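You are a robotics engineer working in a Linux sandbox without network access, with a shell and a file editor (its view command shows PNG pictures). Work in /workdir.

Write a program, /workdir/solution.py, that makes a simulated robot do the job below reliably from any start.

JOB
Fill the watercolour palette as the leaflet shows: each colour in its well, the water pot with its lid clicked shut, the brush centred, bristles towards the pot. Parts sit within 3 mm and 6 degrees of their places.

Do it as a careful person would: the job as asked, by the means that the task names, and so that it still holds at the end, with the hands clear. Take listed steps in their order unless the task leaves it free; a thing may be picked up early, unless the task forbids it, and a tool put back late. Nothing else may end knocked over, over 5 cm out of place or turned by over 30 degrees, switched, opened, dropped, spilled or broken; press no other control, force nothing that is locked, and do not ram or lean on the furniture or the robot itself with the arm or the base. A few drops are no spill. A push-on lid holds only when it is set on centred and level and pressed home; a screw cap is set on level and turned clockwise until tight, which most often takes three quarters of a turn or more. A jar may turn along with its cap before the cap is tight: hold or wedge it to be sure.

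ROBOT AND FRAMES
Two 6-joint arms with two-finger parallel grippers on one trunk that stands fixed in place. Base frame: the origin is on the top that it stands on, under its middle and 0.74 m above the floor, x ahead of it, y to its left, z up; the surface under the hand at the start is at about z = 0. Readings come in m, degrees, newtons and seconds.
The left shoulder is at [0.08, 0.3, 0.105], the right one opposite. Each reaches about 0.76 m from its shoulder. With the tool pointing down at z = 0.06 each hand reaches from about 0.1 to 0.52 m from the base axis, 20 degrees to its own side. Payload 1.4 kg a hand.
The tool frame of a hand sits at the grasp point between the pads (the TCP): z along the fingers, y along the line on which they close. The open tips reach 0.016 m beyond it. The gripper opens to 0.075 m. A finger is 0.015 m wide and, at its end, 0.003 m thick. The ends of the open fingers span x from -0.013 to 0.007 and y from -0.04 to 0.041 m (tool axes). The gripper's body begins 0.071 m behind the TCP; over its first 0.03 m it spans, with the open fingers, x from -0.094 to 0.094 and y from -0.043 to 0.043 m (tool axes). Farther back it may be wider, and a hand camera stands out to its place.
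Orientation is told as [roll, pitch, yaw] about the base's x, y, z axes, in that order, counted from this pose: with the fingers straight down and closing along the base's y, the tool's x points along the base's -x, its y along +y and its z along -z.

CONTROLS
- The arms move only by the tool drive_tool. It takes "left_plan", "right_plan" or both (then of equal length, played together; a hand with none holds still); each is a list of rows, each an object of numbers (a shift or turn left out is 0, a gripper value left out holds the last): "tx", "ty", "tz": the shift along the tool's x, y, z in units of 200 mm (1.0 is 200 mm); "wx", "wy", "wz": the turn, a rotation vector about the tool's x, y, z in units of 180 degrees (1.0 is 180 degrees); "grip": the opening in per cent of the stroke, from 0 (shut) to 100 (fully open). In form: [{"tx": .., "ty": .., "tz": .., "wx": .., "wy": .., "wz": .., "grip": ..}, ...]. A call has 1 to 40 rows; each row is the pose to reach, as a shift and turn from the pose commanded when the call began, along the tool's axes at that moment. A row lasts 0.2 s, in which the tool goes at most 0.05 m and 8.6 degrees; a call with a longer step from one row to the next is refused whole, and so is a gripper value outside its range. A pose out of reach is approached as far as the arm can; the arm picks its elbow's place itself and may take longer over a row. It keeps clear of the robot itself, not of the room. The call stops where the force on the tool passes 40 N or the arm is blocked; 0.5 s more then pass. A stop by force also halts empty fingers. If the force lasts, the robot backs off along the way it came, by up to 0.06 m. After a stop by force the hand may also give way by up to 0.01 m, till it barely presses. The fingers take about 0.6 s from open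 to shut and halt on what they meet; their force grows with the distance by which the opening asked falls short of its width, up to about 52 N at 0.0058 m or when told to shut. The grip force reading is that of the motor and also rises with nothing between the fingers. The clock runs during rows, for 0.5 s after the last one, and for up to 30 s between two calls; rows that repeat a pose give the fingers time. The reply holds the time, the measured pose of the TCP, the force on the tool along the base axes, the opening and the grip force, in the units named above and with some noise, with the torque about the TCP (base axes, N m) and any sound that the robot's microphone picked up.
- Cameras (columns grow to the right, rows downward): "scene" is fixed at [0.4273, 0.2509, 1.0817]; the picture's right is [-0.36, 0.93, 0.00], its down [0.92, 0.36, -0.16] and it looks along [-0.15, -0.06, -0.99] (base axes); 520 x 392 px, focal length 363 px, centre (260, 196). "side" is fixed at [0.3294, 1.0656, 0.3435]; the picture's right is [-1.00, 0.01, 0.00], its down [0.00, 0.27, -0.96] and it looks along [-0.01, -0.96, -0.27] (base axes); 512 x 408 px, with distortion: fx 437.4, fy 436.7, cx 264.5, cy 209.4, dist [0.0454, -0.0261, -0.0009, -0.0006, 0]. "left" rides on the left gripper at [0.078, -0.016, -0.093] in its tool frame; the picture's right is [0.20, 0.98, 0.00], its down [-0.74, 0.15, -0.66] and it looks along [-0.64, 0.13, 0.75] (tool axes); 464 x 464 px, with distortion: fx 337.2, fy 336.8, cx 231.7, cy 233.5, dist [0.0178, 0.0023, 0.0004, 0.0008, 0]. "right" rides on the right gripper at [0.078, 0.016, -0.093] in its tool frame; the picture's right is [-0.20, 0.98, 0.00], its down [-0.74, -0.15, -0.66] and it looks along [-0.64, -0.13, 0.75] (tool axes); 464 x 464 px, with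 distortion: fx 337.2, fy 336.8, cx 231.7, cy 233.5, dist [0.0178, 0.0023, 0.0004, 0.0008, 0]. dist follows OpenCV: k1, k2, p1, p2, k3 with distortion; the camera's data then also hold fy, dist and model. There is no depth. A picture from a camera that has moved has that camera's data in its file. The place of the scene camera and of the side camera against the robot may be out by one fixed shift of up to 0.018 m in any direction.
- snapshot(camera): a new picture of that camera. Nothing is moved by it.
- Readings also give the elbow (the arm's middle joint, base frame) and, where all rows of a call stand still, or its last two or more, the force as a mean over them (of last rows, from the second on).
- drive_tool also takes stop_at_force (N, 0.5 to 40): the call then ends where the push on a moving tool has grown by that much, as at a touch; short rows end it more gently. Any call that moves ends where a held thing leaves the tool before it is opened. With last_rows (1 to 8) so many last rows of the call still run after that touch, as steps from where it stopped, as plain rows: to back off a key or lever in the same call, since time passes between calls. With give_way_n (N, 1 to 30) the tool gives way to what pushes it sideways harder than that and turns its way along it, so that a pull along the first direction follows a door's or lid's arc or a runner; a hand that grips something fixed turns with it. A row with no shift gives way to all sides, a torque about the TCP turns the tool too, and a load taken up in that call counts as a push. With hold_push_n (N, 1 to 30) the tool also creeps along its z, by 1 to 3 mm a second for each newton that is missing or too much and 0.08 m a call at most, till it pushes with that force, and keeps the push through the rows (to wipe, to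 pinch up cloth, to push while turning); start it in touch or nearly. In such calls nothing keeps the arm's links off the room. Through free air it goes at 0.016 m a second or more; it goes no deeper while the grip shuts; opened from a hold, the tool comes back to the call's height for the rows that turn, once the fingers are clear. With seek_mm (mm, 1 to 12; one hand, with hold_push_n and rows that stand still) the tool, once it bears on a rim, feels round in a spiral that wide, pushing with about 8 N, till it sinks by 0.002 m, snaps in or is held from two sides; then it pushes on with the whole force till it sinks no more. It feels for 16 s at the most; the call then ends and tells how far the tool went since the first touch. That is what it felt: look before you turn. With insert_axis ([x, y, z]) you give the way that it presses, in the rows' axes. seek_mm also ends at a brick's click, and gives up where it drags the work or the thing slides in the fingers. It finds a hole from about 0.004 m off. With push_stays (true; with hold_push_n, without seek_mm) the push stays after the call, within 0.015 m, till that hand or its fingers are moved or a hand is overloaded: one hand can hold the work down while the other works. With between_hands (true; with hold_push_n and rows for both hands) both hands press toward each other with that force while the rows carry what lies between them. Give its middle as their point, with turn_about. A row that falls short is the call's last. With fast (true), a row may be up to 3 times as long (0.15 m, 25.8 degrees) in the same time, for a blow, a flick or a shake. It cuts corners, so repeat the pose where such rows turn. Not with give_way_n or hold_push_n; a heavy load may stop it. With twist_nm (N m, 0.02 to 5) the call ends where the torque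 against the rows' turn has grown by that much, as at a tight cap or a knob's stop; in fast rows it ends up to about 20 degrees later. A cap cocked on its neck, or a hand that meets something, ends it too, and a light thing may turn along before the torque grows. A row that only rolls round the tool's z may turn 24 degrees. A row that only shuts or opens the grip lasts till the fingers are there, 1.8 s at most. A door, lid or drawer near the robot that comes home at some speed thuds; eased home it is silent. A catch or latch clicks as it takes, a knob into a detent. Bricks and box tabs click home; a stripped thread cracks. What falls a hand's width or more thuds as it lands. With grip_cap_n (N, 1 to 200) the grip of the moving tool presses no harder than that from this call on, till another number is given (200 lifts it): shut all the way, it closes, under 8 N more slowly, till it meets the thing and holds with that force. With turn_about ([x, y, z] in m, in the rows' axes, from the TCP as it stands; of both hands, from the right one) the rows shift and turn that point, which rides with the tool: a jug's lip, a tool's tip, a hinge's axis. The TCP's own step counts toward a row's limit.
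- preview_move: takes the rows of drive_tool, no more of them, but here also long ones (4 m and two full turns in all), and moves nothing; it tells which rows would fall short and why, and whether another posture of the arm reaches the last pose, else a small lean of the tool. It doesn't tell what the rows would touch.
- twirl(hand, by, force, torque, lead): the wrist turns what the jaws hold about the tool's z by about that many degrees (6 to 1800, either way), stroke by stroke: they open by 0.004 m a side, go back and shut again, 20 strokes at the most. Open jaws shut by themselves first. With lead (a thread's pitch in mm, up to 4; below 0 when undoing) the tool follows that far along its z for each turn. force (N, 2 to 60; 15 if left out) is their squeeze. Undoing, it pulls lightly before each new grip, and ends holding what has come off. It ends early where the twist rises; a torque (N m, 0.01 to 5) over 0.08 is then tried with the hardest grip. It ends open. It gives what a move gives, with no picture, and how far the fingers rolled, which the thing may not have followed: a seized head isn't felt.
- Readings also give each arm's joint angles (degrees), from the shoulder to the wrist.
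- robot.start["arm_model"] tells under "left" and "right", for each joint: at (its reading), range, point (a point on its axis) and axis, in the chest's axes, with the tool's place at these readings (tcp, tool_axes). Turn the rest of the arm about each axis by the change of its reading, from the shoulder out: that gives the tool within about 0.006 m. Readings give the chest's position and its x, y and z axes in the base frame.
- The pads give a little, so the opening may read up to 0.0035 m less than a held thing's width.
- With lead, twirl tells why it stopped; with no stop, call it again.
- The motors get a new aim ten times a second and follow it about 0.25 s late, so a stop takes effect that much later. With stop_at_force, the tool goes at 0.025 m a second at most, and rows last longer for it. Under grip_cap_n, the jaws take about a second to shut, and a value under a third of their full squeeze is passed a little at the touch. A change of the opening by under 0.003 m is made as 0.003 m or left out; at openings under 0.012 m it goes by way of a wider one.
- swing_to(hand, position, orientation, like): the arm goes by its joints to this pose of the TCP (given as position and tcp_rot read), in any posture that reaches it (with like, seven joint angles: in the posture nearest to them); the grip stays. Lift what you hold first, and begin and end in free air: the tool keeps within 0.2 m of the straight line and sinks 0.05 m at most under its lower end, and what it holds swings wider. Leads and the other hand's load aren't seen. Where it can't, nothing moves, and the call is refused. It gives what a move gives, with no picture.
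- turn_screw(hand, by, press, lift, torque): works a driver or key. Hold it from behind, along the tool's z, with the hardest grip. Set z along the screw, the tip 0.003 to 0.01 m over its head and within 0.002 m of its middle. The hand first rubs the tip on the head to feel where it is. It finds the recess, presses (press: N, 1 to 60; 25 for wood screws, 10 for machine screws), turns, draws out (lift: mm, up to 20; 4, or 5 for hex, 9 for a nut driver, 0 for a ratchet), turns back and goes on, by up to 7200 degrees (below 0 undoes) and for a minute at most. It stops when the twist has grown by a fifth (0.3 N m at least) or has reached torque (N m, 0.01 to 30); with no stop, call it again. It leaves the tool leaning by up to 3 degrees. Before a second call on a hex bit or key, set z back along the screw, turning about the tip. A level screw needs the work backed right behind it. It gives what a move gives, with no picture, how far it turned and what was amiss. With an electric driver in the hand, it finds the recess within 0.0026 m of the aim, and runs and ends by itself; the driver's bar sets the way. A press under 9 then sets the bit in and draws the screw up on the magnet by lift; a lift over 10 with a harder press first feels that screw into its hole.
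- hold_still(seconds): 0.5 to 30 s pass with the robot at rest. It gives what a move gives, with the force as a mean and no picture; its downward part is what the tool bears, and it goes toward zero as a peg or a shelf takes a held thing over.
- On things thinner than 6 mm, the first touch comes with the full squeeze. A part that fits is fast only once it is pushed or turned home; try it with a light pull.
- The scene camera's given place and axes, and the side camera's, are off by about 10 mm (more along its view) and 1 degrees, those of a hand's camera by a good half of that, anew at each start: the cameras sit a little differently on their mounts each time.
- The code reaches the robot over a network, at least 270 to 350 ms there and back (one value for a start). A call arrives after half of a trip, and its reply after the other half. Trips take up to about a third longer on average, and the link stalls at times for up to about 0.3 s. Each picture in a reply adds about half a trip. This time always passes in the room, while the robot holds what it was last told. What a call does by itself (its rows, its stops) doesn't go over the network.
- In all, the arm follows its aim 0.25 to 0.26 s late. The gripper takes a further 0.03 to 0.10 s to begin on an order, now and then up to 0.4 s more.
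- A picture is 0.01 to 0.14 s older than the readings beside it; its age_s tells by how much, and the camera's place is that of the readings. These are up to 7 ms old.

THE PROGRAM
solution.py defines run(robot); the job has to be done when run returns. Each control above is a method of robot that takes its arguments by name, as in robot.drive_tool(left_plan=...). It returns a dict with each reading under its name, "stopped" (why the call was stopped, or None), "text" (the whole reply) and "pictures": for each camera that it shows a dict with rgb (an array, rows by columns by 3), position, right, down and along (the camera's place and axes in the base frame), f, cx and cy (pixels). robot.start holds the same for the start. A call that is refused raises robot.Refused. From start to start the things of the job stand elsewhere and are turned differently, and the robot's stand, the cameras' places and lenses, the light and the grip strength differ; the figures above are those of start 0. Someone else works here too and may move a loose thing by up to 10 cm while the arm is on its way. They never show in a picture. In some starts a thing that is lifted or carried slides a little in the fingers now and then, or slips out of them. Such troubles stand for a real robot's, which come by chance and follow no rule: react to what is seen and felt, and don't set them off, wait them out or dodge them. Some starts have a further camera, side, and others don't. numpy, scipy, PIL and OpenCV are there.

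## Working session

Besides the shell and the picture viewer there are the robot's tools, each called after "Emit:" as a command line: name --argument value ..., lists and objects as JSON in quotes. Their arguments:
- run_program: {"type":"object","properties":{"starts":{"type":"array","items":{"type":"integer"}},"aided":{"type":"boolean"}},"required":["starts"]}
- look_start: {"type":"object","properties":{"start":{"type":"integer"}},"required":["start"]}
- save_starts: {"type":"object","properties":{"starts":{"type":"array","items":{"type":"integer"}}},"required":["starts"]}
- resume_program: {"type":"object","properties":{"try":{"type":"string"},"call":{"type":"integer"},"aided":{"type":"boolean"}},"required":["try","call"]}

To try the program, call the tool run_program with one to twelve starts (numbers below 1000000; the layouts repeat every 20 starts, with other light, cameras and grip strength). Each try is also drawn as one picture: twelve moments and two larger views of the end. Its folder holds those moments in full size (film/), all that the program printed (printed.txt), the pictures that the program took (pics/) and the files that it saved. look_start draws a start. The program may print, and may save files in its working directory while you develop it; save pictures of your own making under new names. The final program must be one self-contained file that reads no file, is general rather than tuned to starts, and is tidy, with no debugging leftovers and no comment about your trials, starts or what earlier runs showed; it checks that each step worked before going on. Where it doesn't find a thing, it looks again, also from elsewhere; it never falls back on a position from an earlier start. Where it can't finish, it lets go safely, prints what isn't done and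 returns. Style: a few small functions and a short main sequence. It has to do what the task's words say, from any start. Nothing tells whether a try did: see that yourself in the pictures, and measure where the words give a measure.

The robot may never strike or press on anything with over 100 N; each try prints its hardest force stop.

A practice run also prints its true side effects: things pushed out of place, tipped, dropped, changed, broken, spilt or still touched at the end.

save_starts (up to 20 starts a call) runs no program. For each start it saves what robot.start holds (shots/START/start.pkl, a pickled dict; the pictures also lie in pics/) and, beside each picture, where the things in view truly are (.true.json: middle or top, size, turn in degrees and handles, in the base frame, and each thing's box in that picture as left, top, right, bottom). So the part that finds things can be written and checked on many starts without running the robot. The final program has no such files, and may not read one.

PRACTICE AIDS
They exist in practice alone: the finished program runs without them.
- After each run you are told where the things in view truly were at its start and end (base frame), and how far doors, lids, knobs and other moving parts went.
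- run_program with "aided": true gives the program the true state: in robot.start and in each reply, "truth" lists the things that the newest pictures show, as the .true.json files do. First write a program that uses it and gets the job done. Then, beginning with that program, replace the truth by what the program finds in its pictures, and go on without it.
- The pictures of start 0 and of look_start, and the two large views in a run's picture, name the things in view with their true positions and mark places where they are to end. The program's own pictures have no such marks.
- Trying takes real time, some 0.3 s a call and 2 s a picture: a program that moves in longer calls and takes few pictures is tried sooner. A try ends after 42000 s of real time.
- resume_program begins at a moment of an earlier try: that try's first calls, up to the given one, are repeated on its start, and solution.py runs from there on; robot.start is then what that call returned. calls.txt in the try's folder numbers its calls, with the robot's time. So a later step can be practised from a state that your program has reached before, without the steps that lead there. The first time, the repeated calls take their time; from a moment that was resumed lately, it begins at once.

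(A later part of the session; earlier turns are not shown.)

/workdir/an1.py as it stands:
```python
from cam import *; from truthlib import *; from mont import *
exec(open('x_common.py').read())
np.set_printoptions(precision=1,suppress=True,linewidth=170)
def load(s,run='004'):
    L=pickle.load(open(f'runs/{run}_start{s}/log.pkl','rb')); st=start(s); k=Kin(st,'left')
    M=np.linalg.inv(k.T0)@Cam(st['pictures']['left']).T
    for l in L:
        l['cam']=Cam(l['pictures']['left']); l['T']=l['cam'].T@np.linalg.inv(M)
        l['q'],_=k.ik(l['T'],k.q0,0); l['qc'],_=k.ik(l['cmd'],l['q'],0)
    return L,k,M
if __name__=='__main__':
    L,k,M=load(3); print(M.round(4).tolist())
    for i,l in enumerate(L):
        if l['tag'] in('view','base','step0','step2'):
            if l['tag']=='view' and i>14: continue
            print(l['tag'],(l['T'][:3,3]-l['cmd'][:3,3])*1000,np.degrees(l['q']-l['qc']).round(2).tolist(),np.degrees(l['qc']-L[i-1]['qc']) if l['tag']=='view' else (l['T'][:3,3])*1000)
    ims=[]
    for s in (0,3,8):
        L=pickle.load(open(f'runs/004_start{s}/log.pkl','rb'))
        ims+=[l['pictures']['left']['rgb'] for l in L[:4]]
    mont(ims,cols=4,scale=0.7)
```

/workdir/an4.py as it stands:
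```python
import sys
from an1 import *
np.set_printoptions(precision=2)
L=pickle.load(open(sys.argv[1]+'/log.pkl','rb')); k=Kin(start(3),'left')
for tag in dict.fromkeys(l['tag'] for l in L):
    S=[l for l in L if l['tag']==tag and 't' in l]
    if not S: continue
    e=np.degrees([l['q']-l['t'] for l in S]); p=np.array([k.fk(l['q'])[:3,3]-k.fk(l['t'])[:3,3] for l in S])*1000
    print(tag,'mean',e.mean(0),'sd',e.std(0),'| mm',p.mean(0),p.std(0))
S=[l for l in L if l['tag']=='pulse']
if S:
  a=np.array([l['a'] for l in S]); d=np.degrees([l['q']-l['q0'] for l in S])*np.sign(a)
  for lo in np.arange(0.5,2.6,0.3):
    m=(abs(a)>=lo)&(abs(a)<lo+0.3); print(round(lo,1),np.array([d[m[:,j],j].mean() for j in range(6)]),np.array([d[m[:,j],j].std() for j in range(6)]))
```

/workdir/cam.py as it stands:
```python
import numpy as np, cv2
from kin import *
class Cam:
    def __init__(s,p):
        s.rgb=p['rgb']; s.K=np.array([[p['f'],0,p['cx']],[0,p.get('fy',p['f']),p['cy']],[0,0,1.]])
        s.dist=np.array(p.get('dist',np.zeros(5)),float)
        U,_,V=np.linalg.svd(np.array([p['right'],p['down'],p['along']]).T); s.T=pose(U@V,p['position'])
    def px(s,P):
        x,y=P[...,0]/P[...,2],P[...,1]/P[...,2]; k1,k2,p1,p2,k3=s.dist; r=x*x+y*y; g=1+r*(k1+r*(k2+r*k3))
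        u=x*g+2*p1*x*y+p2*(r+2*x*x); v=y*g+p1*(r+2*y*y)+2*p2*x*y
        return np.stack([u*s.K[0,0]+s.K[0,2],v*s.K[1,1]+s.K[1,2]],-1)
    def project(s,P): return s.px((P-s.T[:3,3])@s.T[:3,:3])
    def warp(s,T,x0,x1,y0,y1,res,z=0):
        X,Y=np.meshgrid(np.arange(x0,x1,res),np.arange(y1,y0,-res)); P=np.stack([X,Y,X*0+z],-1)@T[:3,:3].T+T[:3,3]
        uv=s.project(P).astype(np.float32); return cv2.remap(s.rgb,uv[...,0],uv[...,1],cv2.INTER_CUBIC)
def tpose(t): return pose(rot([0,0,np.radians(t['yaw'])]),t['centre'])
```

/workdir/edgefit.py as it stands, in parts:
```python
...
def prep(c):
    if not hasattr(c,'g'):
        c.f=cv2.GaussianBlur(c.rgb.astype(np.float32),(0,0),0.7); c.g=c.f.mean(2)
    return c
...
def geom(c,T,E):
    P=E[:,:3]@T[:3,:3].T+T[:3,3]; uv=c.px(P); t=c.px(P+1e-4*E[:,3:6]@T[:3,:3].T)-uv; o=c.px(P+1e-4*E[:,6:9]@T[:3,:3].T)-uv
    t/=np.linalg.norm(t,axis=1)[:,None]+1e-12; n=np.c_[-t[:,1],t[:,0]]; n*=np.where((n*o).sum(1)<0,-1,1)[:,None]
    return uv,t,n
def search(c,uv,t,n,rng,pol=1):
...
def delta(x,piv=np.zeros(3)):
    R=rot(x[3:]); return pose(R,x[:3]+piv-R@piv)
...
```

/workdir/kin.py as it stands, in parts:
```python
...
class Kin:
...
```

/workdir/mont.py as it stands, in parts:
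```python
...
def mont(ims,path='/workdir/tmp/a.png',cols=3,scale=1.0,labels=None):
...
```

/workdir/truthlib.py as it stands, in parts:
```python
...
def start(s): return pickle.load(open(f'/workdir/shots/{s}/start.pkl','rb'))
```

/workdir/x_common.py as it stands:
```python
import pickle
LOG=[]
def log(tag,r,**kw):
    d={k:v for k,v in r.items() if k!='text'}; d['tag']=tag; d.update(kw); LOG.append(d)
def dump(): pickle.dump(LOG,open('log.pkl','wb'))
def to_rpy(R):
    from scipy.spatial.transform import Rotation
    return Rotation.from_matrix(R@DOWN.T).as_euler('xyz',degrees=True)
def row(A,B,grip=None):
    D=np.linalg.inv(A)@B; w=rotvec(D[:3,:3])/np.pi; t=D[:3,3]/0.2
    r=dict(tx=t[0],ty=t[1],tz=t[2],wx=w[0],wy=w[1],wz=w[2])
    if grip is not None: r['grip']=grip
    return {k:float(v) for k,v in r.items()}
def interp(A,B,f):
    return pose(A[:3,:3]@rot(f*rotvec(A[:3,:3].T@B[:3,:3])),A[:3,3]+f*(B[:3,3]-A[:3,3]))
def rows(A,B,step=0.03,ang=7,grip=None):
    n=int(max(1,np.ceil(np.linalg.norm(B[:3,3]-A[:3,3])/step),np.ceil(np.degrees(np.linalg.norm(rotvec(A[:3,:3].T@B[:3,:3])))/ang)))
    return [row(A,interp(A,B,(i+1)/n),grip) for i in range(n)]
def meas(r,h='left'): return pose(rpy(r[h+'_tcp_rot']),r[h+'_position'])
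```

```bash
cd /workdir; python3 an4.py $(ls -d runs/*_start3 | tail -1)
```

```text
plain mean [-0.    0.09  0.05 -0.07 -0.05  0.04] sd [0.13 0.44 0.42 0.34 0.19 0.12] | mm [-0.07 -0.16 -0.76] [0.96 0.94 1.43]
d1 mean [ 0.01  0.1  -0.07  0.14 -0.05 -0.02] sd [0.09 0.16 0.2  0.2  0.06 0.14] | mm [-0.39 -0.04 -0.21] [0.57 0.71 0.58]
d2 mean [-0.    0.01  0.15 -0.08 -0.09 -0.05] sd [0.07 0.09 0.15 0.17 0.09 0.13] | mm [-0.42 -0.01 -0.72] [0.28 0.51 0.74]
d3 mean [-0.02  0.16  0.03  0.02 -0.08 -0.03] sd [0.09 0.14 0.25 0.16 0.08 0.11] | mm [-0.31  0.05 -1.01] [0.64 0.47 0.52]
d4 mean [ 0.    0.02 -0.01  0.06 -0.06 -0.07] sd [0.12 0.09 0.24 0.27 0.08 0.1 ] | mm [-0.24 -0.01 -0.08] [0.66 0.62 0.88]
app4 mean [ 0.2  -0.23  0.08  0.27  0.4   0.35] sd [0.12 0.19 0.29 0.22 0.11 0.11] | mm [-1.41  0.35  1.3 ] [0.8  0.73 0.77]
app10 mean [ 0.2  -0.17 -0.    0.3   0.34  0.24] sd [0.07 0.08 0.16 0.12 0.14 0.23] | mm [-1.23  0.13  1.3 ] [0.44 0.42 0.93]
0.5 [0.06 0.06 0.17 0.04 0.02 0.  ] [0.07 0.15 0.31 0.22 0.03 0.1 ]
0.8 [0.01 0.09 0.09 0.1  0.03 0.05] [0.06 0.06 0.27 0.14 0.07 0.13]
1.1 [-0.02  0.13  0.07  0.09  0.04  0.08] [0.12 0.17 0.35 0.18 0.1  0.11]
1.4 [0.06 0.25 0.03 0.12 0.08 0.11] [0.08 0.2  0.46 0.2  0.11 0.14]
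1.7 [0.04 0.2  0.05 0.18 0.1  0.09] [0.08 0.21 0.27 0.24 0.07 0.1 ]
2.0 [0.   0.26 0.21 0.17 0.13 0.15] [0.09 0.21 0.35 0.18 0.11 0.13]
2.3 [ 0.14  0.39 -0.07  0.2   0.12  0.14] [0.09 0.24 0.31 0.17 0.11 0.13]
2.6 [nan nan nan nan nan nan] [nan nan nan nan nan nan]/workdir/an4.py:14: RuntimeWarning: Mean of empty slice.
  m=(abs(a)>=lo)&(abs(a)<lo+0.3); print(round(lo,1),np.array([d[m[:,j],j].mean() for j in range(6)]),np.array([d[m[:,j],j].std() for j in range(6)]))
numpy/_core/_methods.py:144: RuntimeWarning: invalid value encountered in scalar divide
  ret = ret.dtype.type(ret / rcount)
numpy/_core/_methods.py:222: RuntimeWarning: Degrees of freedom <= 0 for slice
  ret = _var(a, axis=axis, dtype=dtype, out=out, ddof=ddof,
numpy/_core/_methods.py:180: RuntimeWarning: invalid value encountered in divide
  arrmean = um.true_divide(arrmean, div, out=arrmean,
numpy/_core/_methods.py:214: RuntimeWarning: invalid value encountered in scalar divide
  ret = ret.dtype.type(ret / rcount)
```

```bash
cd /workdir; cat > an5.py <<'E'
from an1 import *; from edgefit import *
np.set_printoptions(precision=1)
L,k,M=load(0); c=L[0]['cam']; Mi=np.linalg.inv(M)
def tri(obs):
    f=lambda p:np.concatenate([c.px((Mi@np.r_[p[0],sg*(p[1]+o/2),p[2],1])[:3])-uv for sg,o,uv in obs])
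    o=least_squares(f,[0,0,0]); return o.x*1000,np.abs(o.fun).max().round(1)
a,b=0.075,0.03
print('tip',tri([(-1,a,(128.6,175.7)),(1,a,(330.7,209)),(-1,b,(190,185.7)),(1,b,(275.7,200))]))
print('knee',tri([(-1,a,(91,215)),(1,a,(364,260)),(-1,b,(160.7,233.6)),(1,b,(300,248))]))
print('bend',tri([(-1,a,(132,204)),(1,a,(316,236)),(1,b,(265,223))]))
print('nearinner',tri([(-1,a,(40.7,347)),(1,a,(405,385)),(-1,b,(150,358.6)),(1,b,(315,374))]))
print('baseknee',tri([(-1,b,(46.4,348)),(1,b,(385.7,369))]))
print('far',tri([(1,a,(306,418.6)),(1,b,(248.6,412))]))
E
python3 an5.py
```

```text
tip (array([ 6.1,  1.8, 13.3]), np.float64(0.8))
knee (array([  4.9,   8.1, -12.2]), np.float64(4.7))
bend (array([-6. ,  0.3, 12. ]), np.float64(2.3))
nearinner (array([  6.4,   4. , -56.5]), np.float64(1.1))
baseknee (array([ -3.8,  29.5, -49.4]), np.float64(7.9))
far (array([-51.7,   2.6, -42.9]), np.float64(0.7))
```

```bash
cd /workdir; cat > an6.py <<'E'
from an1 import *; from edgefit import *
np.set_printoptions(precision=1)
p0=np.array([[7,0,15.5],[7,2.8,15.5],[-6,0,14],[-50,1.5,-39],[6,8,-10],[3,24,-40]])/1000.
def model(p,o):
    t0,t1,f0,f1,k,b=p.reshape(-1,3); E=[]
    for sg in(-1,1):
        m=lambda v:np.array([v[0],sg*(v[1]+o/2),v[2]])
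        E+=[seg(m(f0),m(f1),(0,-sg,0),14,0.1),seg(m(t0),m(f0),(0,-sg,0),4,0.2),seg(m(t1),m(k),(0,sg,0),8,0.15),seg(m(k),m(b),(0,sg,0),8,0.15),seg(m(t0),m(t1),(0,0,1),2,0.4)]
    return np.vstack(E)
obs=[]
for s in range(20):
    st=start(s); k=Kin(st,'left'); c=Cam(st['pictures']['left']); obs.append((s,c,0.0749))
    if s==0: M=np.linalg.inv(k.T0)@c.T
M[:3,3]=[0.078,-0.016,-0.093]
for s in (0,3,8):
    L,_,_=load(s); obs+=[(s,L[1]['cam'],0.0525),(s,L[7]['cam'],0.0749),(s,L[9]['cam'],0.0749)]
p=p0.ravel().copy(); X={s:np.zeros(6) for s in range(20)}; Mi=np.linalg.inv(M)
Tof=lambda x:np.linalg.inv(M@delta(x))
# coarse: translation grid
for s in range(20):
    c=prep(obs[s][1]); g=cv2.GaussianBlur(c.g,(0,0),2); gx,gy=cv2.Sobel(g,cv2.CV_32F,1,0)/8,cv2.Sobel(g,cv2.CV_32F,0,1)/8; m=1/(np.hypot(gx,gy)+2); E=model(p,0.0749); best=(-1,)
    for d in np.mgrid[-14:15:2,-14:15:2,-16:17:4].reshape(3,-1).T/1000:
        uv,t,n=geom(c,Tof(np.r_[d,0,0,0]),E); u=np.clip(uv.round().astype(int),0,463); v=((gx*m)[u[:,1],u[:,0]]*n[:,0]+(gy*m)[u[:,1],u[:,0]]*n[:,1]); sc=(np.maximum(v,0)**2).mean()
        if sc>best[0]: best=(sc,d)
    X[s][:3]=best[1]
for rng in (8,6,4,3,3,2,2,2):
    tg=[]
    for s,c,o in obs:
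        uv,t,n=geom(c,Tof(X[s]),model(p,o)); off,stg=search(c,uv,t,n,rng,1); tg.append((uv+off[:,None]*n,n,np.sqrt(stg/(stg+4)*(stg>1.5))))
    def f(z):
        out=[(z[:18]-p0.ravel())/np.repeat([0.001,0.002,0.004,0.01,0.004,0.01],3)]
        for (s,c,o),(tt,n,w) in zip(obs,tg):
            T=Tof(z[18+6*s:24+6*s]);E=model(z[:18],o); r=((c.px(E[:,:3]@T[:3,:3].T+T[:3,3])-tt)*n).sum(1)*w; out.append(r/np.sqrt(1+np.abs(r)/(0.2*rng))/0.5)
        out.append((z[18:].reshape(-1,6)/[0.004,0.004,0.005,0.008,0.008,0.008]).ravel()); return np.concatenate(out)
    z=np.r_[p,np.concatenate([X[s] for s in range(20)])]
    for it in range(2):
        r=f(z); Jm=np.stack([(f(z+1e-6*e)-r)/1e-6 for e in np.eye(len(z))],1); z=z-np.linalg.lstsq(Jm,r,rcond=None)[0]
    p=z[:18]; X={s:z[18+6*s:24+6*s] for s in range(20)}
print((p.reshape(-1,3)*1000).tolist().__repr__()[:0],p.reshape(-1,3)*1000, np.sqrt(np.mean(f(z)**2)))
A=np.array([X[s] for s in range(20)]); print('sd',A[:,:3].std(0)*1000,np.degrees(A[:,3:].std(0)),'max',np.abs(A[:,:3]).max(0)*1000)
for s in (0,3,8): print(s,X[s][:3]*1000,np.degrees(X[s][3:]).round(2).tolist())
ims=[]
for s,c,o in obs[:6]+obs[20:21]+obs[23:24]:
    im=cv2.resize(c.rgb[150:420,30:430],None,fx=1.2,fy=1.2); uv,_,_=geom(c,Tof(X[s]),model(p,o))
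    for u in (uv-[30,150]+0.5)*1.2: cv2.circle(im,tuple(u.astype(int)),1,(0,255,0),-1)
    ims.append(im)
mont(ims,cols=4)
E
time python3 an6.py
```

```text
 [[  5.6   0.9  16.7]
 [  7.1   3.2  15.7]
 [ -7.    0.3  14.2]
 [-52.2   3.1 -36.5]
 [  6.9   8.3 -11.8]
 [  7.   21.6 -43.7]] 0.38125104066793103
sd [3.9 3.2 6.4] [0.2 0.3 0.3] max [ 7.2  7.  16.3]
0 [ 1.1 -0.5 -0.5] [0.01, -0.34, 0.24]
3 [-2.8  2.  -7.5] [-0.16, 0.06, -0.12]
8 [  4.7  -0.4 -14.3] [-0.21, -0.22, 0.26]
real	0m30.769s
user	0m31.925s
sys	0m0.308s
```

View /workdir/tmp/a.png

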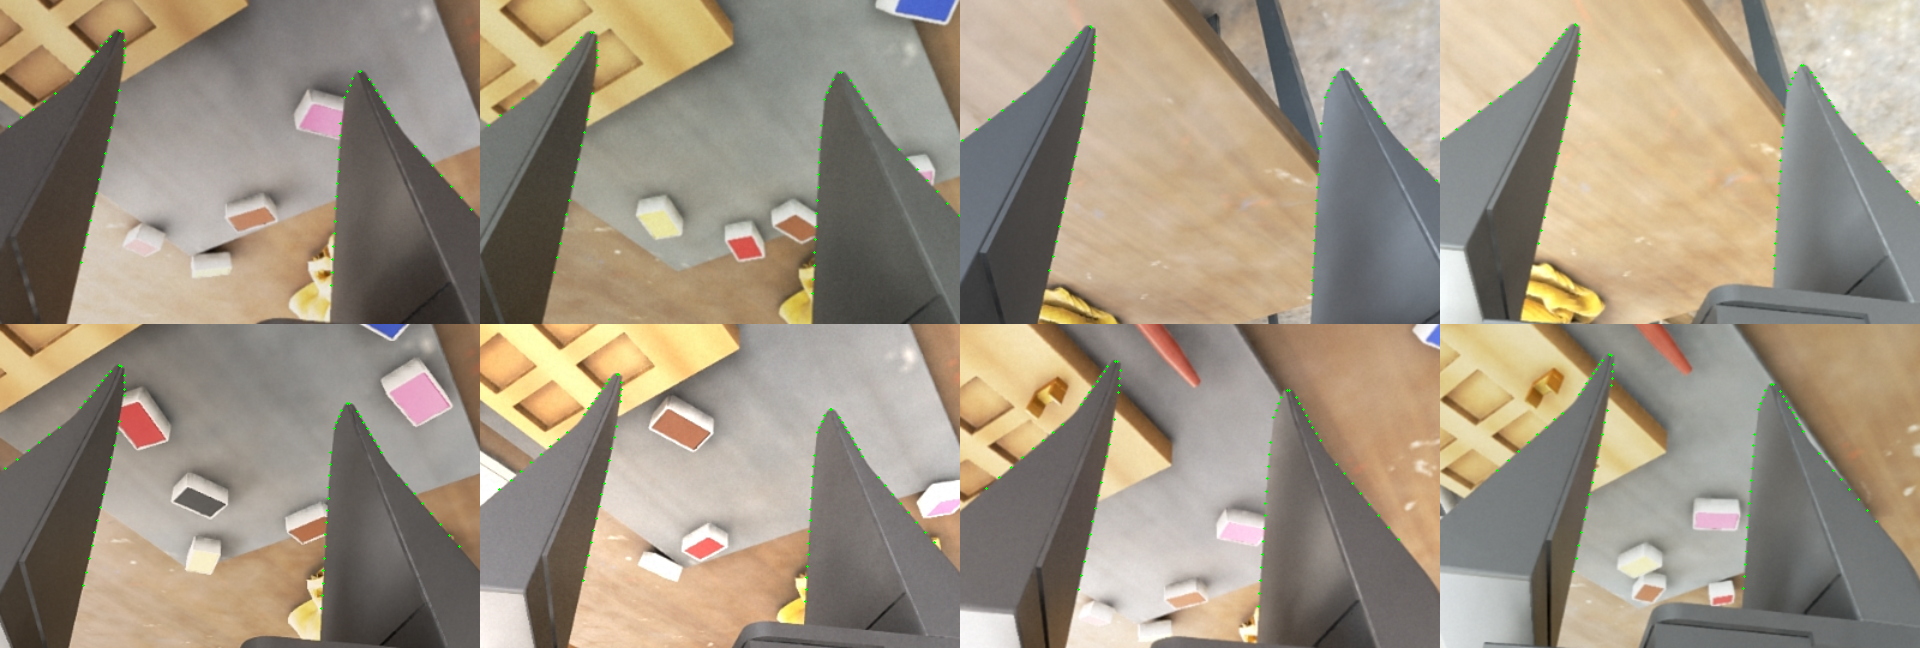

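```bash
cd /workdir; python3 - <<'E'
from an1 import *
L=pickle.load(open('runs/003_start0/log.pkl','rb'))
P={(l['tag'],c):p['rgb'] for l in L for c,p in l['pictures'].items()}
z=lambda im,x,y,w=130,h=130: cv2.resize(im[y:y+h,x:x+w],None,fx=450/w,fy=450/w,interpolation=cv2.INTER_CUBIC)
ims=[z(P['white','left'],155,75),z(P['lid','left'],0,0),z(P['lid','left'],30,95),z(P['pot','left'],80,75),z(P['pal2','left'],335,0),z(P['brush','left'],30,50,180,180),z(P['brush','left'],240,80,180,180),z(start(5)['pictures']['left']['rgb'],150,185,100,100)]
mont(ims,cols=4)
E
```

```text
(no output)
```

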